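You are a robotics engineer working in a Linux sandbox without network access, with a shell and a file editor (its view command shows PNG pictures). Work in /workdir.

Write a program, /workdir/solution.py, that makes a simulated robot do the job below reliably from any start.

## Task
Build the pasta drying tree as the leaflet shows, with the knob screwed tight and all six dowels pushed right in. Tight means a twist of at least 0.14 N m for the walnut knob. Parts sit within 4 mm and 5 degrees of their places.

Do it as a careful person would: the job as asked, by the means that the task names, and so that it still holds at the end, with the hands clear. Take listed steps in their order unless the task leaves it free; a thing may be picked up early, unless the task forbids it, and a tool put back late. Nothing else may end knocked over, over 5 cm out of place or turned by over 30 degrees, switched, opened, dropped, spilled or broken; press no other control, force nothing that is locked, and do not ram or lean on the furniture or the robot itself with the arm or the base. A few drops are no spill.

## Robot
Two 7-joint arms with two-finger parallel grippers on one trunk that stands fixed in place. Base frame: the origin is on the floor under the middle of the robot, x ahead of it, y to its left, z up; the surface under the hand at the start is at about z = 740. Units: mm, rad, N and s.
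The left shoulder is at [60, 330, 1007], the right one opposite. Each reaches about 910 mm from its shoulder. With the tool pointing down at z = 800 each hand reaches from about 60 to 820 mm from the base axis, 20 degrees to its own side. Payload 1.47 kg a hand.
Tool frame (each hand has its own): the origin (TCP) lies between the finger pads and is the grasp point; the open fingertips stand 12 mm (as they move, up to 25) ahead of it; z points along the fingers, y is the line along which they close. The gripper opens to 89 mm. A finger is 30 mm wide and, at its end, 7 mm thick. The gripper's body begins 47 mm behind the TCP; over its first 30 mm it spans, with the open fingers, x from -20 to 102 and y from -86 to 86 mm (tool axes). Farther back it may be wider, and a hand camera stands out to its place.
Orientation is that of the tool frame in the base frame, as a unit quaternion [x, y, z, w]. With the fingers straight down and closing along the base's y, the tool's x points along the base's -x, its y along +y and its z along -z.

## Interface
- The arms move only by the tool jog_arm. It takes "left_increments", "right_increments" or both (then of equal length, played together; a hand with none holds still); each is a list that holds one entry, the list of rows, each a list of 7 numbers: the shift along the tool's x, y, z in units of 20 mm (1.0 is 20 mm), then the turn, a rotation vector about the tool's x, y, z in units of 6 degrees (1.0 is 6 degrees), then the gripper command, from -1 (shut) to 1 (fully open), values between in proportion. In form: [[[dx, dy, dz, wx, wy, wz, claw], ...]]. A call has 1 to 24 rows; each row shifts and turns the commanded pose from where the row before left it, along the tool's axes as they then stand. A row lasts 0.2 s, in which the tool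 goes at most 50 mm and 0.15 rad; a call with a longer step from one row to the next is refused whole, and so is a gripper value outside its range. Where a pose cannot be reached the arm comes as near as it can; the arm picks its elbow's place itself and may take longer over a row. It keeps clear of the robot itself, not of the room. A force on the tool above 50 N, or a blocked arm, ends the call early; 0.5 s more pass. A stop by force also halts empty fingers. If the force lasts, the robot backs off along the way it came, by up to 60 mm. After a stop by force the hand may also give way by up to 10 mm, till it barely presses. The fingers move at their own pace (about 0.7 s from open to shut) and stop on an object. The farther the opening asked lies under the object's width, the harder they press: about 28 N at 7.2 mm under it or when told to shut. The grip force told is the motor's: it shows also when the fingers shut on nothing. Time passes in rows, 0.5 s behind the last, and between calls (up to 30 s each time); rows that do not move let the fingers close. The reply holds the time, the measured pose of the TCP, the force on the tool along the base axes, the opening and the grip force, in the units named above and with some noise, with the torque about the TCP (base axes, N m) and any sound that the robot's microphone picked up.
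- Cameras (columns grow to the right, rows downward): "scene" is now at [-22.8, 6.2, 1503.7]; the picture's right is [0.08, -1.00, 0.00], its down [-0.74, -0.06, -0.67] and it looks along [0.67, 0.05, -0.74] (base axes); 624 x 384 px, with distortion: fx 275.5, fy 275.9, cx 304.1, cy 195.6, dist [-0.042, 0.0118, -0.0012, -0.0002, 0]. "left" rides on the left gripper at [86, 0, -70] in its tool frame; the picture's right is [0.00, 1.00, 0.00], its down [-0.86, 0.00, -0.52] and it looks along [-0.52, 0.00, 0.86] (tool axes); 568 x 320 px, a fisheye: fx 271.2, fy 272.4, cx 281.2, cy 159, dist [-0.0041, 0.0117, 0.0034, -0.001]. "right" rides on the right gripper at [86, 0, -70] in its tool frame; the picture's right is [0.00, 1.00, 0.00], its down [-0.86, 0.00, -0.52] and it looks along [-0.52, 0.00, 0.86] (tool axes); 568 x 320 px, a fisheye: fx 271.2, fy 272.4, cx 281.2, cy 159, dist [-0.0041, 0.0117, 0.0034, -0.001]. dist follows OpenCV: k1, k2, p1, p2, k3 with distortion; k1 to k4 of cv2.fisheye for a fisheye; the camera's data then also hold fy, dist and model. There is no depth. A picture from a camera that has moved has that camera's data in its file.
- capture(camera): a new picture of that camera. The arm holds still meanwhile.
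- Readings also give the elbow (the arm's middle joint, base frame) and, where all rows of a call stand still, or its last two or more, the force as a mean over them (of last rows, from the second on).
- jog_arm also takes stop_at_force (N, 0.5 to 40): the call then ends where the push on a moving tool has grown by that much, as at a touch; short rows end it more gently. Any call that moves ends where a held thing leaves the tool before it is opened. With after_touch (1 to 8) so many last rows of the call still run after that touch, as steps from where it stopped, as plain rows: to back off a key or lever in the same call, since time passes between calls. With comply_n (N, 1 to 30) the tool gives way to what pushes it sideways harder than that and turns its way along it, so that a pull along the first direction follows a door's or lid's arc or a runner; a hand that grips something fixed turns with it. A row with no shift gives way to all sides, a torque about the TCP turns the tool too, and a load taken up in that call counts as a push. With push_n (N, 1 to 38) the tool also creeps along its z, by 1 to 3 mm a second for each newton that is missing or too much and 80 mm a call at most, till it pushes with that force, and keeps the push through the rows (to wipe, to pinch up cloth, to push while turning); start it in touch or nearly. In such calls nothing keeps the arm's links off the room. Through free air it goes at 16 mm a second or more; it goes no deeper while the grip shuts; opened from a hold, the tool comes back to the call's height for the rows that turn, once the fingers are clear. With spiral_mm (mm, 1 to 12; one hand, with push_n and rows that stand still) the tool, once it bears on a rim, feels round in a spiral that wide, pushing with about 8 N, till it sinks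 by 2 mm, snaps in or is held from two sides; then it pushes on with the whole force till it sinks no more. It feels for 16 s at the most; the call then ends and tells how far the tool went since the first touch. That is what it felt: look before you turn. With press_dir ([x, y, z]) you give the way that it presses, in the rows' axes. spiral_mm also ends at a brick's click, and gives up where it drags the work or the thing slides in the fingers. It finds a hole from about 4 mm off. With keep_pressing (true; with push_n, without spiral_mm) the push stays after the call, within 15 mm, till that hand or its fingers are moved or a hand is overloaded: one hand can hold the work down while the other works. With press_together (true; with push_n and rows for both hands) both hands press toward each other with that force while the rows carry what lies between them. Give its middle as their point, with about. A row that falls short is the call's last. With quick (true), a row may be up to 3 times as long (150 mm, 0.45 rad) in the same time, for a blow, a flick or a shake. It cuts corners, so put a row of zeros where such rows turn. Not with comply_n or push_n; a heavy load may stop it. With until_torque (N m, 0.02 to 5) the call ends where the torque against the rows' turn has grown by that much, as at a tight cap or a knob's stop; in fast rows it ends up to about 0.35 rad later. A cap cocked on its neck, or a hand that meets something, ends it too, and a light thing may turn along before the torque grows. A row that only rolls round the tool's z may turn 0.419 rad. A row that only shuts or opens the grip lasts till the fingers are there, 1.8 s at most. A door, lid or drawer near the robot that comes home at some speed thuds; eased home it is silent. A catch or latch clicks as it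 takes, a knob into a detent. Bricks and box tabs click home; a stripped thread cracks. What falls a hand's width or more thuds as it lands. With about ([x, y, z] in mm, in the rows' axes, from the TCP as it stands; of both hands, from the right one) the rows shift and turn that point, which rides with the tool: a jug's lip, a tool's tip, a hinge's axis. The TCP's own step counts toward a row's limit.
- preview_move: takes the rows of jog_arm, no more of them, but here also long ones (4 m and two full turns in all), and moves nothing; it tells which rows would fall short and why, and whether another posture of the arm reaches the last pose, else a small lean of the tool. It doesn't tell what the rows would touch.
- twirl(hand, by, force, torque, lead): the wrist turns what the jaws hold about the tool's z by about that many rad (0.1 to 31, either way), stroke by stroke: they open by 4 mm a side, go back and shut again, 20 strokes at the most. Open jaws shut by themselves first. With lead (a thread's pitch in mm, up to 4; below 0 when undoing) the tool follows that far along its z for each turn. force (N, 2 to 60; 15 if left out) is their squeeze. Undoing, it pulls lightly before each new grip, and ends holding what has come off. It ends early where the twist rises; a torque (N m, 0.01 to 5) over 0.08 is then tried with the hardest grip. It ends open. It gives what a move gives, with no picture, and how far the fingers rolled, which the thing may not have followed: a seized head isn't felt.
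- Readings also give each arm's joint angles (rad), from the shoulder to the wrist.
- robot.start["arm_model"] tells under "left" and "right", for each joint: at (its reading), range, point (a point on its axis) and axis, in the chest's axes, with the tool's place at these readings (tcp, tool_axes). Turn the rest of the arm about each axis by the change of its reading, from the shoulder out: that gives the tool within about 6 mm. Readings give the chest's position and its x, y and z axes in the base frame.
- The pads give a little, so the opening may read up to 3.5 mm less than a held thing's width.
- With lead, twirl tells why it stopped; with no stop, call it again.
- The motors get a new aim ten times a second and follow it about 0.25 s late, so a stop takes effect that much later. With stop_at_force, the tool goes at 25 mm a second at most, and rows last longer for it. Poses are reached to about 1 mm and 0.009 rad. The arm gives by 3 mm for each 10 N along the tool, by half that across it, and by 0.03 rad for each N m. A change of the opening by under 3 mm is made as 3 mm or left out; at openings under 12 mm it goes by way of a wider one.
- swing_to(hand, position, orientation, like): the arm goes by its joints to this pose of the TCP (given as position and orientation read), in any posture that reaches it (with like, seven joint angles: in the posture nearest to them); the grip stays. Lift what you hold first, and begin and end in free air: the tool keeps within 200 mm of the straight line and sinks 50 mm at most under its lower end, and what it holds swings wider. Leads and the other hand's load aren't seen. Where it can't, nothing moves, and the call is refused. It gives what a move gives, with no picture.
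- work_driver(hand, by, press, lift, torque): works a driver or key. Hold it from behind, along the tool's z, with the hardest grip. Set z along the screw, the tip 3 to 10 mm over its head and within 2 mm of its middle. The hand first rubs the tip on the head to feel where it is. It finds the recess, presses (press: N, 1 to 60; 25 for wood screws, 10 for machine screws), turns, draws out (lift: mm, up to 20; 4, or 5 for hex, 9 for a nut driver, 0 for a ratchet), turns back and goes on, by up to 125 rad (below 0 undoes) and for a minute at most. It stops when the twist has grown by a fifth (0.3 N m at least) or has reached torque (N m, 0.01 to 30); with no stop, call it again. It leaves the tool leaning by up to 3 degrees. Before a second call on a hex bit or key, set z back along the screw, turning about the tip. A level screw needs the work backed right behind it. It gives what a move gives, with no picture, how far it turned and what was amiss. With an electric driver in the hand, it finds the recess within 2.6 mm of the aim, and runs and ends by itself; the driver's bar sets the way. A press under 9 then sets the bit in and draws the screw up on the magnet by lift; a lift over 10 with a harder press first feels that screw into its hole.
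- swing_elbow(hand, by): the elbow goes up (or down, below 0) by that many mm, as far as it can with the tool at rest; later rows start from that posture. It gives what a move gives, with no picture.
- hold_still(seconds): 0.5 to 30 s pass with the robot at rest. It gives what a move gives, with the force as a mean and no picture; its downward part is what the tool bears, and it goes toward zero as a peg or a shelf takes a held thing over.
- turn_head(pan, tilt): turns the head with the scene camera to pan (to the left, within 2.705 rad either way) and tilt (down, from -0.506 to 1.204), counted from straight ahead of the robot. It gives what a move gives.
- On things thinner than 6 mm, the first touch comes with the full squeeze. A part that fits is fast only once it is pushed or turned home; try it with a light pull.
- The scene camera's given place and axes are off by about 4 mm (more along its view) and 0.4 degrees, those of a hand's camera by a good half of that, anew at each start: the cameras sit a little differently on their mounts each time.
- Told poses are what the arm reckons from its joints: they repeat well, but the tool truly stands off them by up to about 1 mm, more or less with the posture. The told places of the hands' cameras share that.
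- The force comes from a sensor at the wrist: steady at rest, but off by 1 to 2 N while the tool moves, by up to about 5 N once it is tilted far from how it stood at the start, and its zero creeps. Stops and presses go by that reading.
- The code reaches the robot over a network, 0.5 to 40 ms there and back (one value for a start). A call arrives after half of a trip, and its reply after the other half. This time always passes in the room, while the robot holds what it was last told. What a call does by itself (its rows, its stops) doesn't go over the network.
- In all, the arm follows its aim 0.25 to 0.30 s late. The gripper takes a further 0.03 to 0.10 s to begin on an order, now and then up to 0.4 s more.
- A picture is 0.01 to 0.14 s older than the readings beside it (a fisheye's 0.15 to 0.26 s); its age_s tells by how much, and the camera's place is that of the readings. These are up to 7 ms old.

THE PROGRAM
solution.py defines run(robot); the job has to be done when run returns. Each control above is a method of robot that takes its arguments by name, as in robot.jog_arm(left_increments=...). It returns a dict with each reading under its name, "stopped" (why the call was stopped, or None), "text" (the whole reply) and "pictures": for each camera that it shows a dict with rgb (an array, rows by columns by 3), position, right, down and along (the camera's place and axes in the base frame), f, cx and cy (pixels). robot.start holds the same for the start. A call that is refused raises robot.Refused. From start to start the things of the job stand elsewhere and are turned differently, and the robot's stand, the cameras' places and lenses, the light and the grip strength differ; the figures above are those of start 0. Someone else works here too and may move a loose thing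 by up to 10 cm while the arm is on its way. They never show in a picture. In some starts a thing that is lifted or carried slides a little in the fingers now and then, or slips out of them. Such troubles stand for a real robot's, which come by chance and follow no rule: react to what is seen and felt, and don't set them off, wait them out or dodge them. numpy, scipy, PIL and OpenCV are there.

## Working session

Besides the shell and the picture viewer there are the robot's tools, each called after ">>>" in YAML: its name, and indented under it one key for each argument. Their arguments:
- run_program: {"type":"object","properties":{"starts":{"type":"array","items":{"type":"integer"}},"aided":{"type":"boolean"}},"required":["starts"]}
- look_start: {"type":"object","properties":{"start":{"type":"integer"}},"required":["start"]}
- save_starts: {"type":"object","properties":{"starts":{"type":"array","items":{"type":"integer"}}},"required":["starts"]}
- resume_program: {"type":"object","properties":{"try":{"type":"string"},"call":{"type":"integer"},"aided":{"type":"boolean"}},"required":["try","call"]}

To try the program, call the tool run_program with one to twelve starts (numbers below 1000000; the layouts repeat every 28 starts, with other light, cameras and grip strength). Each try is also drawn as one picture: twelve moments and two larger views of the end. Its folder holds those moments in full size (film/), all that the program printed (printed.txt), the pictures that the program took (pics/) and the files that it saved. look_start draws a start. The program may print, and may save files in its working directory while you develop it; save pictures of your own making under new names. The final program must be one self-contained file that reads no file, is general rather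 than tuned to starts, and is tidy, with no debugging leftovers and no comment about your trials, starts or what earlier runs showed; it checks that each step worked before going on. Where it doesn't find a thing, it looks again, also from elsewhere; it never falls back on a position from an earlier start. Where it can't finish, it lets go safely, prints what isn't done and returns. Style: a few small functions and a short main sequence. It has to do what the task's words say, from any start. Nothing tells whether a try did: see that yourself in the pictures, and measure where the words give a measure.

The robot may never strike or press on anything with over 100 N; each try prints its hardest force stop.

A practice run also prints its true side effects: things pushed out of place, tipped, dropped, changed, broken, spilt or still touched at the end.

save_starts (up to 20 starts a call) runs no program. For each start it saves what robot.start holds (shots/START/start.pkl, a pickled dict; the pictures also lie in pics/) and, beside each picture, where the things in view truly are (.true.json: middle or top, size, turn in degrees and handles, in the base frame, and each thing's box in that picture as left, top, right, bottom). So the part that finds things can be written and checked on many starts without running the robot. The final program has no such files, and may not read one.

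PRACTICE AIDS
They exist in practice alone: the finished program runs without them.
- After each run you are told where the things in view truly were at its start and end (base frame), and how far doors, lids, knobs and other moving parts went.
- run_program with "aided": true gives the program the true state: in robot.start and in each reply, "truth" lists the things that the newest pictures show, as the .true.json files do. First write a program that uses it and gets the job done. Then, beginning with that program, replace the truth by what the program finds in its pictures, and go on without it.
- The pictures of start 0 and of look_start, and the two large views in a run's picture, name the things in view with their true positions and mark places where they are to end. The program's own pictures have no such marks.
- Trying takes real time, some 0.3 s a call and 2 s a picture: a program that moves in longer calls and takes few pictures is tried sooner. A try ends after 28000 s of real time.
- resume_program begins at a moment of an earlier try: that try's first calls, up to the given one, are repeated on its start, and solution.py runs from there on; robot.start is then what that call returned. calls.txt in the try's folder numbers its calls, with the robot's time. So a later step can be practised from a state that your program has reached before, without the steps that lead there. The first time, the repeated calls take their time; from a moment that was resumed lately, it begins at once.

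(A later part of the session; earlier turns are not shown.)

```bash
cd /workdir && cat src/60_steps.py; cat dev/debug.py; cat dev/e8.py
```

```text
# ---------------------------------------------------------------- the steps

# For each part: what it sits on, how high, how deep it goes on, and from where its seat is seen.
SEATS = {"post": ("foot", SOCKET_TOP - SOCKET_DEPTH, SOCKET_DEPTH, (-70, 125, 40)),
         "hub": ("post", POST_SHOULDER, POST_LENGTH - POST_SHOULDER, (-105, 30, 5)),
         "knob": ("hub", HUB_HEIGHT, 10, (-62, 0, 45))}


def hold_over(hand, name):
    """Brings the held part just over its seat, lined up by the hand's camera. Gives the seat's pose."""
    bench, (below, height, depth, viewpoint) = hand.bench, SEATS[name]
    tool = lambda seat, up: bench.parts[below] @ pose(up * Z) @ seat @ inv(hand.grasp)
    for _ in range(4):
        seats = [pose(height * Z, turn * Z) for turn in range(0, 360, 30 if name == "knob" else 60)] * 2
        plans = []
        for i, seat in enumerate(seats):
            T = tool(seat, 0)
            aside = np.multiply(viewpoint, (1, 1 if i < len(seats) / 2 else -1, 1))
            plans.append([moved(T, carry(frame((0, 0, 0), Z, T[:3, 0] + T[:3, 2]), aside)), tool(seat, depth + 20), T])
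        seat = seats[hand.travel(plans, spare=bench.built)]
        view, believed = hand.look(), bench.parts[below]
        check_load(hand, [view])
        if not bench.find(below, view):
            raise Trouble(f"the {below} is not where it was")
        if change(below, believed, bench.parts[below]) < 12:
            break
    hand.go(moved(hand.tool, max(0, tool(seat, depth + 20)[2, 3] - hand.tool[2, 3]) * Z))
    hand.go(tool(seat, depth + 20))
    check_load(hand, [hand.look()])
    hand.go(tool(seat, depth + 4), step=8, exact=True)
    return bench.parts[below] @ seat


def push_on(bench, name):
    """Fits the post into the foot, or the hub onto the post."""
    hand = bench.right
    take(hand, name)
    for _ in range(3):
        seat = hold_over(hand, name)
        over = hand.tool
        press(hand, -Z, 20, spiral_mm=4)
        bench.call("hold_still", seconds=0.6)
        print("SEAT", name, (inv(seat) @ hand.tool @ hand.grasp)[:3, 3], turn_of(inv(seat) @ hand.tool @ hand.grasp))
        if (inv(seat) @ hand.tool @ hand.grasp)[2, 3] < SEATS[name][2] / 6:
            let_go(hand)
            return bench.build(name, seat)
        hand.go(moved(hand.tool, (over[2, 3] + 15 - hand.tool[2, 3]) * Z), step=8)
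    raise Trouble(f"the {name} does not go home")


def way_to_work(bench):
    """The shift that takes the tree to where the right hand can work on it from above."""
    spots = np.linspace((550, -190, TABLE), (700, -190, TABLE), 31)
    return (spots[np.argmax(bench.inside(spots) > FOOT_RADIUS + 30)] - bench.parts["foot"][:3, 3]) * (1, 1, 0)


def slide_tree(hand, most):
    """Slides the tree towards its work place, the post held low down with a finger behind it."""
    bench, post = hand.bench, hand.bench.parts["post"]
    way = unit(way_to_work(bench)) * min(np.linalg.norm(way_to_work(bench)), most)
    ends = [(post @ G, moved(post, way) @ pose(turn=turn * Z) @ G) for turn in (0, 20, -20, 40, -40)
            for G in (leaning(70 * Z, towards, 72) for towards in range(30, 390, 60))]
    hand.open()
    start, end = ends[hand.travel([[a @ pose(-90 * Z), a, b, b @ pose(-90 * Z)] for a, b in ends], spare=bench.built,
                                  costs=[abs(a[:3, 2] @ unit(way)) + abs(b[:3, 2] @ unit(way)) for a, b in ends])]
    if not bench.find("foot", hand.look()):
        raise Trouble("the tree is not where it was")
    if change("post", post, bench.parts["post"]) > 20:
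        return
    if not (hand.go(bench.parts["post"] @ inv(post) @ start, exact=True, stop_at_force=7) and 22 < hand.grip(0) < 31):
        raise Trouble("the fingers missed the post")
    hand.go(end, step=8)
    bench.move("post", end @ inv(start) @ post)
    hand.open()
    hand.go(hand.tool @ pose(-90 * Z))
    if not bench.find("foot", hand.look()):
        raise Trouble("the tree has not come along")


def set_knob(bench):
    """Takes the knob, moves the tree within reach and sets the knob on the stud. Gives its seat."""
    hand = bench.right
    if apart(bench.parts["foot"][:3, 3], bench.left.shoulder) > 870 and not hand.load:
        slide_tree(hand, 100)
    take(hand, "knob")
    for _ in range(3):
        if np.linalg.norm(way_to_work(bench)) > 25:
            hover(hand)
            slide_tree(bench.left, 400)
    bench.left.park()
    seat = hold_over(hand, "knob")
    over = hand.tool
    for aside in (0 * Z, *ring(6, 1.3)):
        hand.go(moved(over, aside), exact=True)
        press(hand, -Z, 7)
        print("SEAT knob", (inv(seat) @ hand.tool @ hand.grasp)[:3, 3])
        if (inv(seat) @ hand.tool @ hand.grasp)[2, 3] < 8:
            hand.load = None
            return seat
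    hand.go(moved(hand.tool, 30 * Z))
    raise Trouble("the knob does not find the stud")


def turn_knob(hand, seat, way):
    """Turns the knob down (1) till it is tight or up (-1) till it is off; gives the turns that took."""
    turns = 0
    for _ in range(8):
        hand.grip(50)
        hand.go(leaning(carry(seat, KNOB_HEIGHT * Z), heading(hand.tool[:3, 0]), 0), stop_at_force=5)
        reply = hand.bench.call("twirl", hand=hand.side, by=10 * way, force=15, torque=KNOB_TORQUE, lead=way)
        turns += reply["fingers rolled"] / (2 * np.pi)
        if reply["stopped"]:
            return turns if "torque" in reply["stopped"] else 0
    return 0


def screw_knob(bench):
    """Screws the knob on. Unless it comes tight at the end of its thread, it is taken off again."""
    hand, seat = bench.right, set_knob(bench)
    if turn_knob(hand, seat, 1) < 4:
        turn_knob(hand, seat, -1)
        if OPENINGS["knob"][1] < hand.width < OPENINGS["knob"][2]:
            hand.load, hand.grasp, hand.claw = "knob", inv(leaning(33 * Z, 0, 0)), -1
            hand.go(moved(hand.tool, 30 * Z))
        raise Trouble("the knob does not run down its thread")
    let_go(hand)
    bench.build("knob", seat)


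def hold_hub(bench, headings, turn=0):
    """Takes the hub by its top edge, the camera at one of these headings, with room for a turn."""
    hand, hub = bench.right, bench.parts["hub"]
    grips = [leaning((HUB_HEIGHT + 6) * Z, towards, 0) for towards in headings]
    hand.open()
    grip = grips[hand.travel([[hub @ G @ pose(-50 * Z), hub @ G, hub @ pose(turn=turn * Z) @ G] for G in grips],
                             spare=bench.built)]
    if not bench.find("hub", hand.look()):
        raise Trouble("the hub is not where it was")
    grip = bench.parts["hub"] @ grip
    if not (hand.go(grip @ pose(-10 * Z), exact=True, stop_at_force=6)
            and hand.go(grip, stop_at_force=6) and 76 < hand.grip(0) < 83):
        raise Trouble("the fingers missed the hub")


def release_hub(bench):
    bench.right.grip(OPEN)
    bench.right.go(moved(bench.right.tool, 50 * Z))


def turn_tree(bench, face):
    """Turns the tree on the table till a hole faces the left arm; any hole may be the first."""
    hand, hub = bench.right, bench.parts["hub"]
    angle = wrap(100 - heading(hub[:3, 0]) - 60 * face)
    if bench.built[-1] == "knob":
        bench.parts["hub"] = hub @ pose(turn=(angle - wrap(angle, 60)) * Z)
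        angle = wrap(angle, 60)
    if abs(angle) > 10:
        slack = 7 * np.sign(angle)
        hold_hub(bench, range(30, 390, 60), angle + slack)
        start = hand.tool
        hand.go(start @ pose(turn=-(angle + slack) * Z), step=12)
        hand.jog([(0, 0, 0, 0, 0, slack / 2)] * 2 + STILL * 2)
        bench.move("hub", hand.tool @ inv(start) @ bench.parts["hub"])
        release_hub(bench)


def look_at_hub(hand):
    """A hand's view with its camera pose trimmed so that the hub shows where it is believed to be."""
    view, hub = hand.look(), hand.bench.parts["hub"]
    T, share = fit_part("hub", hub, [hand.bench.cleared(view, "hub")], view.camera, (1.5, 1.5, 1.5, 0.3, 0.3, 0.3))
    if share > 0.5:
        view.camera = hub @ inv(T) @ view.camera
    return view


def squeeze(bench, way, force, travel):
    """Pushes the left hand along a line and eases off again; True if it met the force within the travel.

    The right hand leans against the push, so that the tree stays upright and the dowel cannot jam."""
    left, right = bench.left, bench.right
    start, steady, zero = left.tool, right.tool, left.read("wrist_force")
    pushes = []
    for aim in (force, 0):
        for _ in range(30):
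            gone = (left.tool - start)[:3, 3] @ way
            pushes.append((zero - left.read("wrist_force")) @ way)
            print("SEAT", round(gone, 1), round(pushes[-1], 1), (left.read("wrist_force") - zero + pushes[-1] * way), (right.tool - steady)[:3, 3], right.width)
            if np.sign(aim - 1) * (aim - pushes[-1]) < 2 or (aim and gone > travel):
                break
            give = ARM_GIVE * np.clip(aim - pushes[-1], -20, 8) * way
            bench.go_both(moved(start, gone * way + give), moved(steady, -give))
    bench.go_both(moved(left.tool, (steady - right.tool)[:3, 3]), steady)
    return max(pushes) > force - 2


def fetch_dowel(bench, face):
    """Takes a dowel with the left hand, the next from the rest if no other is known, and steadies the hub."""
    if "dowel" not in bench.parts:
        rest = bench.parts["rest"]
        across = rest[:3, 1] * np.sign(rest[0, 1])
        bench.parts["dowel"] = resting("dowel", rest[:3, 3] + (40 * face - 100) * across, heading(rest[:3, 0]))[0]
    bring_within_reach(bench.left, "dowel")
    hold_hub(bench, (60 * face + 30, 60 * face - 30))
    take(bench.left, "dowel")


def start_dowel(bench, face):
    """Lines the held dowel up with a hole, by both hands' cameras, and pushes it in as far as the grip can."""
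    hand, mouth, steady = bench.left, bench.parts["hub"] @ hole_mouth(face), bench.right.tool
    tool = lambda roll, out: mouth @ pose(out * Z, roll * Z) @ inv(hand.grasp)
    depth = lambda: -(inv(bench.right.tool @ inv(steady) @ mouth) @ hand.tool @ hand.grasp)[2, 3]
    rolls = [roll for roll in range(0, 360, 10) if abs(tool(roll, 0)[2, 1]) < 0.3 and tool(roll, 0)[2, 2] < -0.4]
    roll = rolls[hand.travel([[tool(roll, out) for out in (50, 8, -HOLE_DEPTH)] for roll in rolls], spare=bench.built,
                             costs=[abs(tool(roll, 0)[2, 1]) for roll in rolls])]
    check_load(hand, [hand.look()])
    for _ in range(3):
        for out in (20, 7):
            hand.go(tool(roll, out), stop_at_force=5)
            check_load(hand, [look_at_hub(hand), look_at_hub(bench.right)])
        hand.go(tool(roll, 3), exact=True, stop_at_force=4)
        if not hand.go(tool(roll, -6), stop_at_force=4):
            press(hand, -mouth[:3, 2], 8, spiral_mm=3)
            press(hand, -mouth[:3, 2], 1, rows=12)
        print("SEAT started", round(depth(), 1))
        if depth() > 4:
            hand.load = None
            del bench.parts["dowel"]
            bench.build(f"dowel {face}", mouth @ pose(-HOLE_DEPTH * Z))
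            squeeze(bench, -mouth[:3, 2], 30, HOLE_DEPTH + 1 - depth())
            let_go(hand)
            return release_hub(bench)
    hand.go(tool(roll, 40))
    raise Trouble("the dowel does not find its hole")


def see_dowel(bench, face):
    """Looks down on a hole with the left camera. Gives the pose of the dowel in it, or None."""
    hand, mouth = bench.left, bench.parts["hub"] @ hole_mouth(face)
    bench.build(f"dowel {face}", mouth @ pose(-HOLE_DEPTH * Z))
    hand.open()
    hand.travel([[mouth @ pose((-up, 0, out), 180 * Y) @ pose(turn=-35 * Y)] for up in (90, 110) for out in (150, 170)])
    view = look_at_hub(hand)
    view.hide(carry(bench.parts["hub"], SHAPES["hub"][0][0]))
    guesses = [mouth @ pose(turn=(skew, droop, 0)) @ pose(-depth * Z)
               for depth, droop in ((HOLE_DEPTH, 1), (19, 2), (12, 3), (6, 3), (6, 8)) for skew in (0, 3, -3)]
    T, share = max((fit_part("dowel", guess, [view], mouth, (0.3, 0.3, 10, 3, 1, 0.1), "any") for guess in guesses),
                   key=lambda result: result[1])
    print("SEAT seen", -(inv(mouth) @ T)[2, 3].round(1), turn_of(inv(mouth) @ T), round(share, 2))
    if share > 0.45:
        return T
    del bench.parts[bench.built.pop()]
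    return None


def push_end(bench, dowel, force):
    """Pushes on a dowel's end with the tips of the shut fingers; True if it bears that force."""
    hand = bench.left
    ends = [dowel @ pose((DOWEL_LENGTH + fingertip(0)) * Z, roll * Z) @ pose(turn=180 * Y) for roll in (0, 30, -30)]
    hand.grip(0)
    end = ends[hand.travel([[G @ pose(-30 * Z), G @ pose(20 * Z)] for G in ends], spare=bench.built, costs=(0, 1, 1))]
    hand.go(end @ pose(-7 * Z), exact=True, stop_at_force=3)
    firm = squeeze(bench, end[:3, 2], force, 35)
    hand.go(end @ pose(-30 * Z))
    return firm


def push_home(bench, face):
    """Pushes the dowel in a hole till it is seen and felt to be right in; False if the hole is empty."""
    hold_hub(bench, (60 * face + 90, 60 * face - 90))
    for attempt in range(4):
        dowel = see_dowel(bench, face)
        if dowel is None:
            break
        depth = -(inv(bench.parts["hub"] @ hole_mouth(face)) @ dowel)[2, 3]
        if push_end(bench, dowel, 38 + 2 * attempt) and depth > HOLE_DEPTH - 2 - attempt / 2:
            break
    else:
        raise Trouble("the dowel does not go home")
    release_hub(bench)
    return dowel is not None


def fit_dowel(bench, face):
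    """Fits a dowel into a hole. After a setback one may be in it already."""
    turn_tree(bench, face)
    if bench.setbacks and not bench.left.load and push_home(bench, face):
        return
    fetch_dowel(bench, face)
    start_dowel(bench, face)
    if not push_home(bench, face):
        raise Trouble("the dowel is not in its hole")


def free_hands(bench):
    """Draws back each hand that carries nothing."""
    for hand in bench.hands:
        if not hand.load:
            let_go(hand)


def clear_away(bench):
    """Lays down whatever is still held and takes both arms out of the way."""
    for hand in bench.hands:
        if hand.load:
            put_down(hand)
        hand.park()


def insist(bench, step, *arguments):
    """Does a step; after a setback it looks over the table and tries again. False if it keeps failing."""
    for bench.setbacks in range(10):
        try:
            if bench.setbacks:
                bench.survey()
            step(bench, *arguments)
            return True
        except (Trouble, bench.robot.Refused) as trouble:
            print(f"Setback: {trouble}")
            with suppress(Trouble, bench.robot.Refused):
                free_hands(bench)
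    return False


def run(robot):
    bench = Bench(robot)
    if (insist(bench, Bench.survey) and insist(bench, push_on, "post")
            and insist(bench, push_on, "hub") and insist(bench, screw_knob)):
        missing = [f"dowel {face + 1}" for face in range(6) if not insist(bench, fit_dowel, face)]
    else:
        missing = [name for name in ("post", "hub", "knob", "dowels") if name not in bench.built]
    insist(bench, clear_away)
    print("Not done: " + ", ".join(missing) if missing else "The drying tree is built.")


# ======================================================== development wrapper
import pickle as _pk, sys as _sys, traceback as _tb, builtins as _bi
np.set_printoptions(precision=1,suppress=True,linewidth=200)
_LOG=[]; _OUT=open('log.txt','w'); _N=[0]; _TRUTH=[None]; _PICS=[]; _PT=[0]
def _log(*a): _bi.print(_N[0],*a,file=_OUT); _OUT.flush()
_T0=__import__('time').process_time
def print(*a):
    if not str(a[0]).startswith('SEAT'): _bi.print(_N[0],*a)
    _log('##',*a)
def _where():
    f=_sys._getframe(2); names=[]
    while f and len(names)<5:
        n=f.f_code.co_name
        if not n.startswith(('_','<')) and n not in('call','jog','fit_part','fitted','run','insist'): names.append(n)
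        if n=='run': break
        f=f.f_back
    return '<'.join(names)
_SW=[]; _BENCH=[]; _HELD={}; _DROPS=[]
class _Robot:
    def __init__(s,r): s.r=r; s.start=r.start; s.Refused=r.Refused
    def __getattr__(s,name):
        def f(**k):
            if _BENCH and name in('jog_arm','swing_to'):
                for h in _BENCH[0].hands:
                    _HELD[h.side]=_HELD.get(h.side,0)+1 if h.load else 0
                    plan=[d for d in _DROPS if d[0]==h.load]
                    if plan and _HELD[h.side]==1 and plan[0][1]==0: _DROPS.remove(plan[0]); _HELD[h.side]=1000
                    elif plan and _HELD[h.side]==plan[0][1]:
                        _DROPS.remove(plan[0])
                        for claw in (2*(h.width+8)/89-1,-1):
                            _N[0]+=1; r=s.r.jog_arm(**{h.side+'_increments':[[[0,0,0,0,0,0,min(1,claw)]]*4]})
                        _log('## INJECTED DROP',h.load,_where(),h.tool[:3,3]); _bi.print(_N[0],'INJECTED DROP',h.load,h.tool[:3,3].round())
                        return r
            _N[0]+=1; w0=__import__('time').time()
            try: r=getattr(s.r,name)(**k)
            except s.r.Refused as e:
                _log(name,_where(),'REFUSED',e,{a:np.round(b,3).tolist() for a,b in k.items() if a in('like','position')},[np.round(h.read('joint angles'),3).tolist() for h in _BENCH[0].hands]); raise
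            if name=='swing_to': _SW.append((_N[0],k,[h.read('joint angles') for h in _BENCH[0].hands],r[k['hand']+'_joint angles'],r['clock']-_BENCH[0].reply['clock'],r['stopped']))
            if name=='capture':
                for p in r['pictures'].values(): p['call']=_N[0]
                _TRUTH[0]=r.get('truth'); _PT[0]+=__import__('time').time()-w0
                if r.get('truth'): _log('   truth',k['camera'],'; '.join(f"{t['name'].split()[-1]} {t['centre']} {t['yaw']:.0f}/{t['tilt']}" for t in r['truth'] if 'leaflet' not in t['name']).replace('.0',''))
                return r
            side=k.get('hand') or ('left' if 'left_increments' in k else 'right' if 'right_increments' in k else f.__globals__.get('_SIDE','right'))
            f.__globals__['_SIDE']=side
            opt={a:(np.round(b,2).tolist() if a=='press_dir' else b) for a,b in k.items() if 'increments' not in a and a not in('hand','position','orientation','like','seconds')}
            std=('clock','left_','right_','chest ','head pan')
            extra=' | '.join(l for l in r['text'].split('\n') if l.strip() and not l.startswith(std) and 'joints allow a turn' not in l)
            _log(f"t{r['clock']:.0f}/{__import__('time').time()-w0:.1f}",name,side[0],_where(),opt or '',np.array(r[side+'_position']),'F',np.array(r[side+'_wrist_force']),'M',r[side+'_moment'],'w',r[side+'_gripper_width'],('STOP '+str(r['stopped'])) if r['stopped'] else '',extra[:400])
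            return r
        return f
_fit_part=fit_part
def fit_part(name,T,views,about,leeway,*a,**k):
    R,share=_fit_part(name,T,views,about,leeway,*a,**k)
    d=inv(about)@R@inv(T)@about
    _log('   FIT',len(_LOG),name,_where(),f'share {share:.2f}','mid',middle(name,R),'moved',d[:3,3],turn_of(d))
    for v in views:
        if not any(v.lens is p for p in _PICS): _PICS.append(v.lens)
    _LOG.append(dict(name=name,T0=T,T=R,share=share,about=about,leeway=leeway,call=_N[0],where=_where(),truth=_TRUTH[0],views=[(v.lens,v.camera,np.packbits(v.clear)) for v in views]))
    return R,share
_insist=insist; _STEP=[0]; _STATES={}
def _state(bench):
    d={k:v for k,v in vars(bench).items() if k not in('robot','reply','left','right','hands')}
    return _pk.dumps((d,[{k:v for k,v in vars(h).items() if k!='bench'} for h in(bench.left,bench.right)]))
def insist(bench,step,*a,**k):
    i=_STEP[0]; _STEP[0]+=1; _BENCH[:]=[bench]
    if i==1 and '_DROP_PLAN' in globals(): _DROPS.extend(_DROP_PLAN(bench))
    if _RESUME:
        if i<_RESUME[0]: return True
        if i==_RESUME[0]:
            d,hs=_pk.loads(_RESUME[2]); vars(bench).update(d)
            for h,v in zip((bench.left,bench.right),hs): vars(h).update(v)
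    _STATES[i]=(i,_N[0],_state(bench)); _pk.dump(_STATES,open('states.pkl','wb'))
    _log('== STEP',i,step.__name__,'cpu%.0f pic%.0f'%(_T0(),_PT[0]),*[x for x in a if isinstance(x,(str,int))])
    return _insist(bench,step,*a,**k)
_run=run
def run(robot):
    if _RESUME:
        _N[0]=_RESUME[1]; robot.start={**_pk.loads(_RESUME[3]),**robot.start}
    try: _run(_Robot(robot))
    except Exception: print(_tb.format_exc()[-500:])
    finally: _pk.dump(_LOG,open('fits.pkl','wb')); _pk.dump(_SW,open('swings.pkl','wb'))

def _DROP_PLAN(b):
    g=np.random.default_rng(int(abs(b.parts['foot'][:2,3]).sum()*10+abs(b.parts['hub'][:2,3]).sum()*7))
    plan=[('hub',int(g.integers(3,9))),('knob',int(g.integers(2,5))),('dowel',int(g.integers(3,9))),('dowel',int(g.integers(3,9)))]
    if g.random()<0.4: plan.insert(0,('post',int(g.integers(3,9))))
    print(plan)
    return plan
_fit_dowel=fit_dowel
def fit_dowel(bench,face):
    if face<1: _fit_dowel(bench,face)
```

```bash
cd /workdir && for s in 234 245; do echo == $s; cat runs/032_start$s/printed.txt | cut -c1-200; done; ls runs/032_start234
```

```text
== 234
16 [('hub', 7), ('knob', 2), ('dowel', 6), ('dowel', 4)]
74 INJECTED DROP hub [ 467.  -79. 1129.]
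74 Setback: the hub has slipped out of the fingers
140 INJECTED DROP knob [643. -42. 844.]
140 Setback: the knob has slipped out of the fingers
282 INJECTED DROP dowel [464. 147. 962.]
282 Setback: the dowel has slipped out of the fingers
341 INJECTED DROP dowel [591.  92. 973.]
341 Setback: the dowel has slipped out of the fingers
447 Setback: the dowel does not find its hole
575 Setback: the dowel is not in its hole
691 Setback: the dowel is not in its hole
812 Setback: the dowel is not in its hole
934 Setback: the dowel is not in its hole
1014 Setback: the dowel does not stay in place
1099 Setback: the dowel does not stay in place
1247 Setback: the dowel is not in its hole
1260 Not done: dowel 1
== 245
16 [('hub', 7), ('knob', 4), ('dowel', 5), ('dowel', 6)]
72 INJECTED DROP hub [ 648.    8. 1068.]
72 Setback: the hub has slipped out of the fingers
136 INJECTED DROP knob [ 705. -307.  810.]
136 Setback: the knob has slipped out of the fingers
256 INJECTED DROP dowel [528. 208. 984.]
256 Setback: the dowel has slipped out of the fingers
321 INJECTED DROP dowel [682. 209. 910.]
321 Setback: the dowel has slipped out of the fingers
448 Setback: the dowel is not in its hole
567 Setback: the dowel is not in its hole
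668 Setback: the dowel does not find its hole
801 Setback: the dowel does not find its hole
901 Setback: the dowel does not find its hole
1036 Setback: the dowel does not go home
1166 Setback: the dowel does not go home
1435 Setback: the dowel does not go home
1449 Not done: dowel 1
calls.txt
film
film.png
fits.pkl
log.txt
pics
printed.txt
solution.py
states.pkl
swings.pkl
```

```bash
cd /workdir && C=230 dev/lt 032_start234 385 580 | grep -v " FIT " | head -90
```

```text
392    truth left foot [548, -186, 772] 42/0; post [548, -186, 922] 162/0; hub [548, -187, 1052] 103/180; dowel [476, 138, 752] 156/94; dowel [650, 67, 745] 153/90; knob [548, -187, 1088] 162/0
395    truth left foot [548, -186, 772] 42/0; post [548, -186, 922] 162/0; hub [548, -187, 1052] 103/180; dowel [476, 138, 752] 156/94; dowel [650, 67, 745] 153/90; knob [548, -186, 1088] 162/0
396 t749/2.7 jog_arm l grip<pick_up<take<fetch_dowel<fit_dowel  [482.6 201.9 849.3] F [-0.4  0.1 -0.6] M [0.04, -0.09, -0.05] w 29.7  
397 t751/2.5 jog_arm l go<pick_up<take<fetch_dowel<fit_dowel  [497.8 226.  805.3] F [-0.4  0.4 -0.6] M [0.01, -0.07, -0.07] w 29.7  
398 t753/4.4 jog_arm l go<pick_up<take<fetch_dowel<fit_dowel {'stop_at_force': 7} [508.7 243.9 773.6] F [-0.5  0.2 -0.2] M [-0.02, -0.07, -0.07] w 29.7  
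399    truth left foot [548, -186, 772] 42/0; post [548, -186, 922] 162/0; hub [548, -187, 1052] 103/180; dowel [471, 141, 752] 151/94; dowel [650, 67, 745] 153/90; knob [548, -186, 1088] 162/0
400 t755/3.6 jog_arm l grip<pick_up<take<fetch_dowel<fit_dowel  [508.7 243.9 773.6] F [-0.4  0.3 -0.4] M [-0.02, -0.09, -0.07] w 9.6  
401 t757/4.1 jog_arm l go<pick_up<take<fetch_dowel<fit_dowel  [508.2 243.1 842.8] F [-0.3  0.1 -0.3] M [0.0, -0.04, -0.05] w 9.6  
413    truth left foot [548, -186, 772] 42/0; post [548, -186, 922] 162/0; hub [548, -187, 1052] 103/180; dowel [471, 141, 752] 151/94; dowel [505, -3, 1075] 174/82; dowel [650, 67, 745] 153/90; knob [548, -187, 1088] 162/0
414 t771/4.1 jog_arm l go<start_dowel<fit_dowel<fit_dowel {'stop_at_force': 5} [ 508.4   -6.7 1091.9] F [-0.3  0.5  0.7] M [0.02, -0.03, 0.02] w 9.6  
415    truth left foot [548, -186, 772] 42/0; post [548, -186, 922] 162/0; hub [548, -187, 1052] 103/180; dowel [471, 141, 752] 151/94; dowel [512, -33, 1071] 171/81; dowel [650, 67, 745] 153/90; knob [548, -186, 1088] 162/0
416    truth right foot [548, -186, 772] 42/0; post [548, -186, 922] 162/0; hub [548, -187, 1052] 103/180; dowel [471, 141, 752] 151/94; dowel [512, -33, 1071] 171/81; dowel [650, 67, 745] 153/90; knob [548, -186, 1088] 162/0
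417 t776/7.2 jog_arm l go<start_dowel<fit_dowel<fit_dowel {'stop_at_force': 5} [ 511.   -16.8 1089.7] F [-0.1  0.4  0.5] M [0.03, 0.0, 0.02] w 9.6  
418    truth left foot [548, -186, 772] 42/0; post [548, -186, 922] 162/0; hub [548, -187, 1052] 103/180; dowel [471, 141, 752] 151/94; dowel [515, -43, 1070] 176/83; dowel [650, 67, 745] 153/90; knob [548, -186, 1088] 162/0
419    truth right foot [548, -186, 772] 42/0; post [548, -186, 922] 162/0; hub [548, -187, 1052] 103/180; dowel [471, 141, 752] 151/94; dowel [515, -43, 1070] 176/83; dowel [650, 67, 745] 153/90; knob [548, -186, 1088] 162/0
420 t777/2.3 jog_arm l go<start_dowel<fit_dowel<fit_dowel {'stop_at_force': 4} [ 512.2  -21.2 1088.6] F [-0.4  0.7  0.2] M [-0.05, -0.06, 0.04] w 9.6  
421 t778/1.9 jog_arm l go<start_dowel<fit_dowel<fit_dowel {'stop_at_force': 4} [ 512.2  -22.  1088.6] F [-0.5  0.6  0.4] M [-0.02, -0.06, 0.04] w 9.6  
422 t780/2.2 jog_arm l go<start_dowel<fit_dowel<fit_dowel {'stop_at_force': 4} [ 513.2  -25.6 1088.4] F [-0.7  1.3  0.5] M [-0.02, -0.03, 0.01] w 9.6 STOP stopped in row 2 (left hand): the force on the tool changed by as much as w
423 t797/34.9 jog_arm l press<start_dowel<fit_dowel<fit_dowel {'push_n': 8, 'press_dir': [0.57, 0.0, 0.82], 'spiral_mm': 3} [ 515.7  -29.8 1087.8] F [-2.1  9.1  3.2] M [-0.02, 0.01, -0.06] w 9.9  the left tool went since the first
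424 t800/5.3 jog_arm l press<start_dowel<fit_dowel<fit_dowel {'push_n': 1, 'press_dir': [0.58, -0.0, 0.82]} [ 511.4  -26.7 1086.8] F [-0.3  0.8  0.7] M [0.06, -0.05, 0.06] w 9.9  
424 ## SEAT started 0.1
425 t801/3.1 jog_arm l go<start_dowel<fit_dowel<fit_dowel {'stop_at_force': 5} [ 508.5   -5.5 1090.8] F [-0.1  0.4  0.9] M [0.09, -0.01, 0.0] w 9.9  
426    truth left foot [548, -186, 772] 42/0; post [548, -187, 922] 162/0; hub [548, -188, 1052] 103/180; dowel [471, 141, 752] 151/94; dowel [511, -31, 1071] 178/83; dowel [650, 67, 745] 153/90; knob [548, -188, 1088] 162/0
427    truth right foot [548, -186, 772] 42/0; post [548, -187, 922] 162/0; hub [548, -188, 1052] 103/180; dowel [471, 141, 752] 151/94; dowel [511, -31, 1071] 178/83; dowel [650, 67, 745] 153/90; knob [548, -188, 1088] 162/0
428 t803/2.9 jog_arm l go<start_dowel<fit_dowel<fit_dowel {'stop_at_force': 5} [ 511.3  -18.7 1089.9] F [-0.3  0.5  0.7] M [0.02, -0.03, 0.03] w 9.9  
429    truth left foot [548, -186, 772] 42/0; post [548, -187, 922] 162/0; hub [548, -188, 1052] 103/180; dowel [471, 141, 752] 151/94; dowel [514, -44, 1069] 175/82; dowel [650, 67, 745] 153/90; knob [548, -188, 1088] 162/0
430    truth right foot [548, -186, 772] 42/0; post [548, -187, 922] 162/0; hub [548, -188, 1052] 103/180; dowel [471, 141, 752] 151/94; dowel [514, -44, 1069] 175/82; dowel [650, 67, 745] 153/90; knob [548, -188, 1088] 162/0
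431 t805/2.2 jog_arm l go<start_dowel<fit_dowel<fit_dowel {'stop_at_force': 4} [ 512.7  -23.1 1089.8] F [-0.4  0.7  0.6] M [0.01, -0.04, 0.04] w 9.9  
432 t806/1.8 jog_arm l go<start_dowel<fit_dowel<fit_dowel {'stop_at_force': 4} [ 512.5  -22.  1088.9] F [0.  0.7 0.5] M [0.0, 0.0, 0.0] w 9.9  
433 t807/2.2 jog_arm l go<start_dowel<fit_dowel<fit_dowel {'stop_at_force': 4} [ 514.3  -27.6 1088.3] F [-0.5  1.   0.7] M [0.04, -0.03, 0.0] w 9.9 STOP stopped in row 3 (left hand): the force on the tool changed by as much as was
434 t824/34.3 jog_arm l press<start_dowel<fit_dowel<fit_dowel {'push_n': 8, 'press_dir': [0.58, 0.0, 0.81], 'spiral_mm': 3} [ 515.1  -31.3 1088.2] F [-1.8  7.9  0.9] M [0.23, 0.03, 0.01] w 9.9  the left tool went since the first t
435 t827/5.6 jog_arm l press<start_dowel<fit_dowel<fit_dowel {'push_n': 1, 'press_dir': [0.58, 0.01, 0.81]} [ 512.4  -28.  1089.6] F [-0.3  1.   0.6] M [-0.03, -0.03, 0.02] w 9.9  
435 ## SEAT started -0.3
436 t829/3.0 jog_arm l go<start_dowel<fit_dowel<fit_dowel {'stop_at_force': 5} [ 508.1   -6.  1091.1] F [-0.3  0.7  0.8] M [0.01, -0.02, 0.02] w 9.9  
437    truth left foot [548, -186, 772] 42/0; post [549, -188, 922] 162/1; hub [549, -189, 1052] 103/179; dowel [471, 141, 752] 151/94; dowel [511, -31, 1071] 176/82; dowel [650, 67, 745] 153/90; knob [549, -190, 1088] 162/1
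438    truth right foot [548, -186, 772] 42/0; post [549, -188, 922] 162/1; hub [549, -189, 1052] 103/179; dowel [471, 141, 752] 151/94; dowel [511, -31, 1071] 176/82; dowel [650, 67, 745] 153/90; knob [549, -190, 1088] 162/1
439 t831/2.6 jog_arm l go<start_dowel<fit_dowel<fit_dowel {'stop_at_force': 5} [ 512.  -20. 1089.] F [-0.2  0.5  0.6] M [0.03, -0.03, 0.01] w 9.9  
440    truth left foot [548, -186, 772] 42/0; post [549, -188, 922] 162/1; hub [549, -189, 1052] 103/179; dowel [471, 141, 752] 151/94; dowel [515, -45, 1069] 176/82; dowel [650, 67, 745] 153/90; knob [549, -190, 1088] 162/1
441    truth right foot [548, -186, 772] 42/0; post [549, -188, 922] 162/1; hub [549, -189, 1052] 103/179; dowel [471, 141, 752] 151/94; dowel [515, -45, 1069] 176/82; dowel [650, 67, 745] 153/90; knob [549, -190, 1088] 162/1
442 t832/2.0 jog_arm l go<start_dowel<fit_dowel<fit_dowel {'stop_at_force': 4} [ 512.   -23.3 1087.9] F [-0.3  0.8  0.9] M [0.02, -0.04, 0.03] w 9.9  
443 t833/1.9 jog_arm l go<start_dowel<fit_dowel<fit_dowel {'stop_at_force': 4} [ 513.3  -23.  1089.3] F [-0.2  0.7  0.8] M [0.01, -0.03, 0.02] w 9.9  
444 t834/2.2 jog_arm l go<start_dowel<fit_dowel<fit_dowel {'stop_at_force': 4} [ 513.7  -29.8 1088.5] F [-0.4  1.1  1.3] M [0.09, 0.01, -0.03] w 9.9 STOP stopped in row 3 (left hand): the force on the tool changed by as much as wa
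445 t852/37.8 jog_arm l press<start_dowel<fit_dowel<fit_dowel {'push_n': 8, 'press_dir': [0.58, -0.0, 0.82], 'spiral_mm': 3} [ 514.7  -32.4 1088. ] F [-2.   8.3  1.1] M [0.21, 0.03, 0.0] w 9.9  the left tool went since the first t
446 t855/5.4 jog_arm l press<start_dowel<fit_dowel<fit_dowel {'push_n': 1, 'press_dir': [0.58, 0.0, 0.81]} [ 511.7  -29.7 1088.7] F [-0.4  0.7  0.7] M [0.0, -0.06, 0.04] w 9.9  
446 ## SEAT started -0.7
447 t856/2.6 jog_arm l go<start_dowel<fit_dowel<fit_dowel  [ 504.1   12.2 1094.1] F [-0.4  0.5  0.6] M [0.01, -0.04, 0.05] w 9.9  
447 ## Setback: the dowel does not find its hole
448 t858/1.7 jog_arm r grip<let_go<free_hands  [ 549.2 -189.8 1075.9] F [-0.6 -0.5  0.2] M [0.08, -0.1, 0.0] w 88.8  
449 t860/2.1 jog_arm r go<let_go<free_hands  [ 549.7 -190.8 1177.9] F [-0.6 -0.7  0.2] M [0.11, -0.1, 0.0] w 88.8  
458 t870/1.7 jog_arm l go<put_down<survey {'stop_at_force': 3} [619.9   9.8 774.8] F [0.5 0.3 0.1] M [-0.05, 0.07, -0.03] w 9.9  
459 t872/1.4 jog_arm l go<put_down<survey {'stop_at_force': 3} [620.4   9.3 774.4] F [0.5 0.1 1.1] M [-0.03, 0.03, -0.03] w 9.9 STOP stopped in row 4 (left hand): the force on the tool changed by as much as was asked; the commande
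460 t875/3.3 jog_arm l press<put_down<survey {'push_n': 1.5, 'press_dir': [-0.82, 0.0, 0.58]} [619.9   9.9 774.4] F [ 0.7 -0.1  2.5] M [-0.02, -0.02, -0.04] w 9.9  
461 t876/1.7 jog_arm l grip<let_go<put_down<survey  [619.7   9.7 775.1] F [ 0.3 -1.1  2.5] M [-0.03, 0.02, -0.04] w 31.7  
462 t878/1.6 jog_arm l go<let_go<put_down<survey  [570.9  10.4 850.3] F [0.4 0.2 0.3] M [-0.04, 0.08, -0.04] w 31.7  
472 t892/0.7 turn_head r survey {'pan': 0, 'tilt': 0.85} [ 329.7 -619.9 1080.1] F [-0.4 -1.1 -0.3] M [0.14, -0.08, 0.08] w 88.8  
473    truth scene foot [548, -186, 772] 42/0; post [548, -186, 922] 162/0; hub [548, -186, 1052] 103/180; dowel [471, 141, 752] 151/94; dowel [647, 15, 753] -117/86; dowel [650, 75, 745] 153/90; knob [548, -186, 1088] 162/0
473 ## SEAT sighting foot 0.93 [ 547.5 -197.5  740. ] 0.0
473 ## SEAT sighting dowel 1.0 [637.5 200.  740. ] 58.0
479    truth right foot [548, -186, 772] 42/0; post [548, -186, 922] 162/0; hub [548, -186, 1052] 103/180; dowel [471, 141, 752] 151/94; dowel [647, 15, 753] -117/86; dowel [650, 75, 745] 153/90; knob [548, -186, 1088] 162/0
480 t904/2.1 jog_arm r go<hold_hub<push_home<fit_dowel<fit_dowel {'stop_at_force': 6} [ 549.  -185.6 1086.2] F [-0.7 -0.6  0. ] M [0.09, -0.11, 0.0] w 88.8  
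481 t905/0.8 jog_arm r go<hold_hub<push_home<fit_dowel<fit_dowel {'stop_at_force': 6} [ 549.2 -186.5 1086.2] F [-0.5 -0.5 -0.1] M [0.09, -0.08, 0.0] w 88.8  
482 t907/0.9 jog_arm r go<hold_hub<push_home<fit_dowel<fit_dowel {'stop_at_force': 6} [ 547.9 -186.1 1076.2] F [-0.4 -0.5  0.2] M [0.08, -0.07, -0.01] w 88.8  
483 t908/1.7 jog_arm r grip<hold_hub<push_home<fit_dowel<fit_dowel  [ 547.9 -186.1 1076.2] F [-0.5 -0.5  0.1] M [0.1, -0.09, 0.0] w 79.9  
484 t910/2.1 jog_arm l grip<open<see_dowel<push_home<fit_dowel  [ 330.1  620.  1079.8] F [ 0.   0.2 -0.5] M [-0.01, -0.04, -0.01] w 88.4  
489    truth left foot [548, -186, 772] 42/0; post [548, -186, 922] 162/0; hub [548, -185, 1052] 103/180; dowel [471, 141, 752] 151/94; dowel [647, 15, 753] -117/86; dowel [650, 75, 745] 153/90; knob [549, -186, 1088] 162/0
489 ## SEAT seen -1.6 [ 1.6  3.  -0. ] 0.4
490 t917/1.6 jog_arm r grip<release_hub<push_home<fit_dowel<fit_dowel  [ 548.1 -185.6 1076.3] F [-0.6 -0.6  0.1] M [0.1, -0.11, 0.0] w 88.8  
491 t918/1.0 jog_arm r go<release_hub<push_home<fit_dowel<fit_dowel  [ 547.8 -184.9 1126.5] F [-0.4 -0.4  0.1] M [0.07, -0.07, -0.01] w 88.8  
496    truth right foot [548, -186, 772] 42/0; post [548, -186, 922] 162/0; hub [548, -186, 1052] 103/180; dowel [471, 141, 752] 151/94; dowel [647, 15, 753] -117/86; dowel [650, 75, 745] 153/90; knob [548, -186, 1088] 162/0
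497 t926/2.0 jog_arm r go<hold_hub<fetch_dowel<fit_dowel<fit_dowel {'stop_at_force': 6} [ 548.1 -185.3 1086. ] F [-0.5 -0.5  0.1] M [0.09, -0.08, 0.0] w 88.8  
498 t927/0.8 jog_arm r go<hold_hub<fetch_dowel<fit_dowel<fit_dowel {'stop_at_force': 6} [ 548.8 -186.6 1085.9] F [-0.3 -0.6 -0.2] M [0.11, -0.07, 0.0] w 88.8  
499 t928/0.9 jog_arm r go<hold_hub<fetch_dowel<fit_dowel<fit_dowel {'stop_at_force': 6} [ 547.6 -185.2 1076.2] F [-0.4 -0.6  0.2] M [0.11, -0.07, 0.0] w 88.8  
500 t930/1.8 jog_arm r grip<hold_hub<fetch_dowel<fit_dowel<fit_dowel  [ 547.8 -185.2 1076.3] F [-0.2 -0.7  0.3] M [0.1, -0.09, 0.0] w 79.9  
510    truth left foot [548, -186, 772] 42/0; post [548, -186, 922] 162/0; hub [548, -186, 1052] 103/180; dowel [471, 141, 752] 151/94; dowel [647, 15, 753] -117/86; dowel [650, 75, 745] 153/90; knob [548, -186, 1088] 162/0
513    truth left foot [548, -186, 772] 42/0; post [548, -186, 922] 162/0; hub [548, -186, 1052] 103/180; dowel [471, 141, 752] 151/94; dowel [647, 15, 753] -117/86; dowel [650, 75, 745] 153/90; knob [548, -186, 1088] 162/0
514 t948/2.4 jog_arm l grip<pick_up<take<fetch_dowel<fit_dowel  [584.  138.9 849.9] F [-0.3  0.4 -0.5] M [-0.01, -0.05, -0.07] w 29.7  
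515 t950/2.2 jog_arm l go<pick_up<take<fetch_dowel<fit_dowel  [599.6 163.4 805. ] F [-0.2  0.5 -0.5] M [-0.03, -0.06, -0.07] w 29.7  
516 t952/3.7 jog_arm l go<pick_up<take<fetch_dowel<fit_dowel {'stop_at_force': 7} [609.5 180.3 772.5] F [-0.3  0.5 -0.5] M [-0.02, -0.06, -0.07] w 29.7  
517    truth left foot [548, -186, 772] 42/0; post [548, -186, 922] 162/0; hub [548, -186, 1052] 103/180; dowel [471, 141, 752] 151/94; dowel [647, 15, 753] -117/86; dowel [650, 75, 745] 153/90; knob [548, -186, 1088] 162/0
518 t954/3.1 jog_arm l grip<pick_up<take<fetch_dowel<fit_dowel  [609.5 180.3 772.5] F [-0.4  0.3 -0.4] M [0.0, -0.07, -0.06] w 9.6  
519 t956/3.6 jog_arm l go<pick_up<take<fetch_dowel<fit_dowel  [609.4 180.6 843.2] F [-0.4  0.3 -0.5] M [-0.01, -0.07, -0.09] w 9.6  
534    truth left foot [548, -186, 772] 42/0; post [548, -186, 922] 162/0; hub [548, -186, 1052] 103/180; dowel [470, 142, 752] 149/94; dowel [647, 15, 753] -117/86; dowel [650, 75, 745] 153/90; dowel [506, -2, 1074] 157/82; knob 
535 t974/4.1 jog_arm l go<start_dowel<fit_dowel<fit_dowel {'stop_at_force': 5} [ 506.    -3.3 1091.8] F [-0.4  0.4  0.7] M [0.02, -0.02, 0.03] w 9.6  
536    truth left foot [548, -186, 772] 42/0; post [548, -186, 922] 162/0; hub [548, -186, 1052] 103/180; dowel [470, 142, 752] 149/94; dowel [647, 15, 753] -117/86; dowel [650, 75, 745] 153/90; dowel [512, -31, 1072] 159/82; knob
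537    truth right foot [548, -186, 772] 42/0; post [548, -186, 922] 162/0; hub [548, -186, 1052] 103/180; dowel [470, 142, 752] 149/94; dowel [647, 15, 753] -117/86; dowel [650, 75, 745] 153/90; dowel [512, -31, 1072] 159/82; kno
538 t976/4.1 jog_arm l go<start_dowel<fit_dowel<fit_dowel {'stop_at_force': 5} [ 508.2  -17.2 1088.3] F [-0.3  0.8  0.5] M [-0.02, -0.02, 0.01] w 9.6  
539    truth left foot [548, -186, 772] 42/0; post [548, -186, 922] 162/0; hub [548, -186, 1052] 103/180; dowel [470, 142, 752] 149/94; dowel [647, 15, 753] -117/86; dowel [650, 75, 745] 153/90; dowel [515, -44, 1069] 159/82; knob
540    truth right foot [548, -186, 772] 42/0; post [548, -186, 922] 162/0; hub [548, -186, 1052] 103/180; dowel [470, 142, 752] 149/94; dowel [647, 15, 753] -117/86; dowel [650, 75, 745] 153/90; dowel [515, -44, 1069] 159/82; kno
541 t978/2.3 jog_arm l go<start_dowel<fit_dowel<fit_dowel {'stop_at_force': 4} [ 510.1  -21.5 1087.9] F [-0.5  0.4  0.5] M [0.01, -0.04, 0.03] w 9.6  
542 t979/2.2 jog_arm l go<start_dowel<fit_dowel<fit_dowel {'stop_at_force': 4} [ 511.9  -24.1 1087.4] F [-0.8  1.1  0.6] M [0.0, -0.05, 0.02] w 9.6 STOP stopped in row 2 (left hand): the force on the tool changed by as much as was
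```

```bash
cd /workdir && for s in 234 245; do grep "truth" runs/032_start$s/log.txt | grep -o "hub \[[^;]*;" | uniq | head -30; echo; done
```

```text
hub [684, -312, 758] -122/0;
hub [467, -80, 1057] -118/0;
hub [557, -56, 758] 5/180;
hub [468, -83, 1057] 62/180;
hub [436, 22, 1118] 62/179;
hub [436, 21, 1052] 63/180;
hub [548, -186, 1052] 102/180;
hub [548, -186, 1052] 104/180;
hub [548, -186, 1052] 103/180;
hub [548, -187, 1052] 103/180;
hub [548, -188, 1052] 103/180;
hub [549, -189, 1052] 103/179;
hub [548, -186, 1052] 103/180;
hub [548, -185, 1052] 103/180;
hub [548, -186, 1052] 103/180;
hub [548, -187, 1052] 103/180;
hub [548, -186, 1052] 103/180;
hub [548, -187, 1052] 103/180;
hub [548, -186, 1052] 103/180;
hub [548, -188, 1052] 103/179;
hub [548, -187, 1052] 103/180;
hub [549, -186, 1052] 103/180;
hub [548, -186, 1052] 103/180;
hub [548, -187, 1052] 103/180;
hub [549, -188, 1052] 103/180;
hub [549, -190, 1052] 103/179;
hub [548, -187, 1052] 102/180;
hub [549, -186, 1052] 102/180;
hub [548, -187, 1052] 102/180;
hub [548, -186, 1052] 102/180;

hub [529, 88, 758] 53/0;
hub [647, 9, 1058] 93/0;
hub [503, 99, 758] -74/180;
hub [613, 109, 1057] -145/180;
hub [719, 90, 1119] -148/179;
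hub [721, 88, 1052] -147/180;
hub [543, -173, 1052] -129/180;
hub [543, -173, 1052] -128/180;
hub [542, -173, 1052] -138/180;
hub [542, -173, 1052] -137/180;
hub [542, -173, 1052] -138/180;
hub [542, -174, 1052] -138/180;
hub [542, -173, 1052] -138/180;
hub [542, -172, 1052] -138/180;
hub [542, -173, 1052] -138/180;
hub [542, -172, 1052] -139/180;
hub [542, -173, 1052] -139/180;
hub [542, -175, 1052] -139/179;
hub [542, -173, 1052] -139/180;
hub [542, -172, 1052] -139/180;
hub [542, -173, 1052] -139/180;
hub [543, -175, 1052] -139/179;
hub [543, -177, 1052] -139/179;
hub [543, -173, 1052] -139/180;
hub [542, -173, 1052] -139/180;
hub [543, -173, 1052] -139/180;
hub [543, -174, 1052] -139/180;
hub [544, -176, 1052] -139/179;
hub [543, -173, 1052] -139/180;
hub [544, -172, 1052] -139/180;
```

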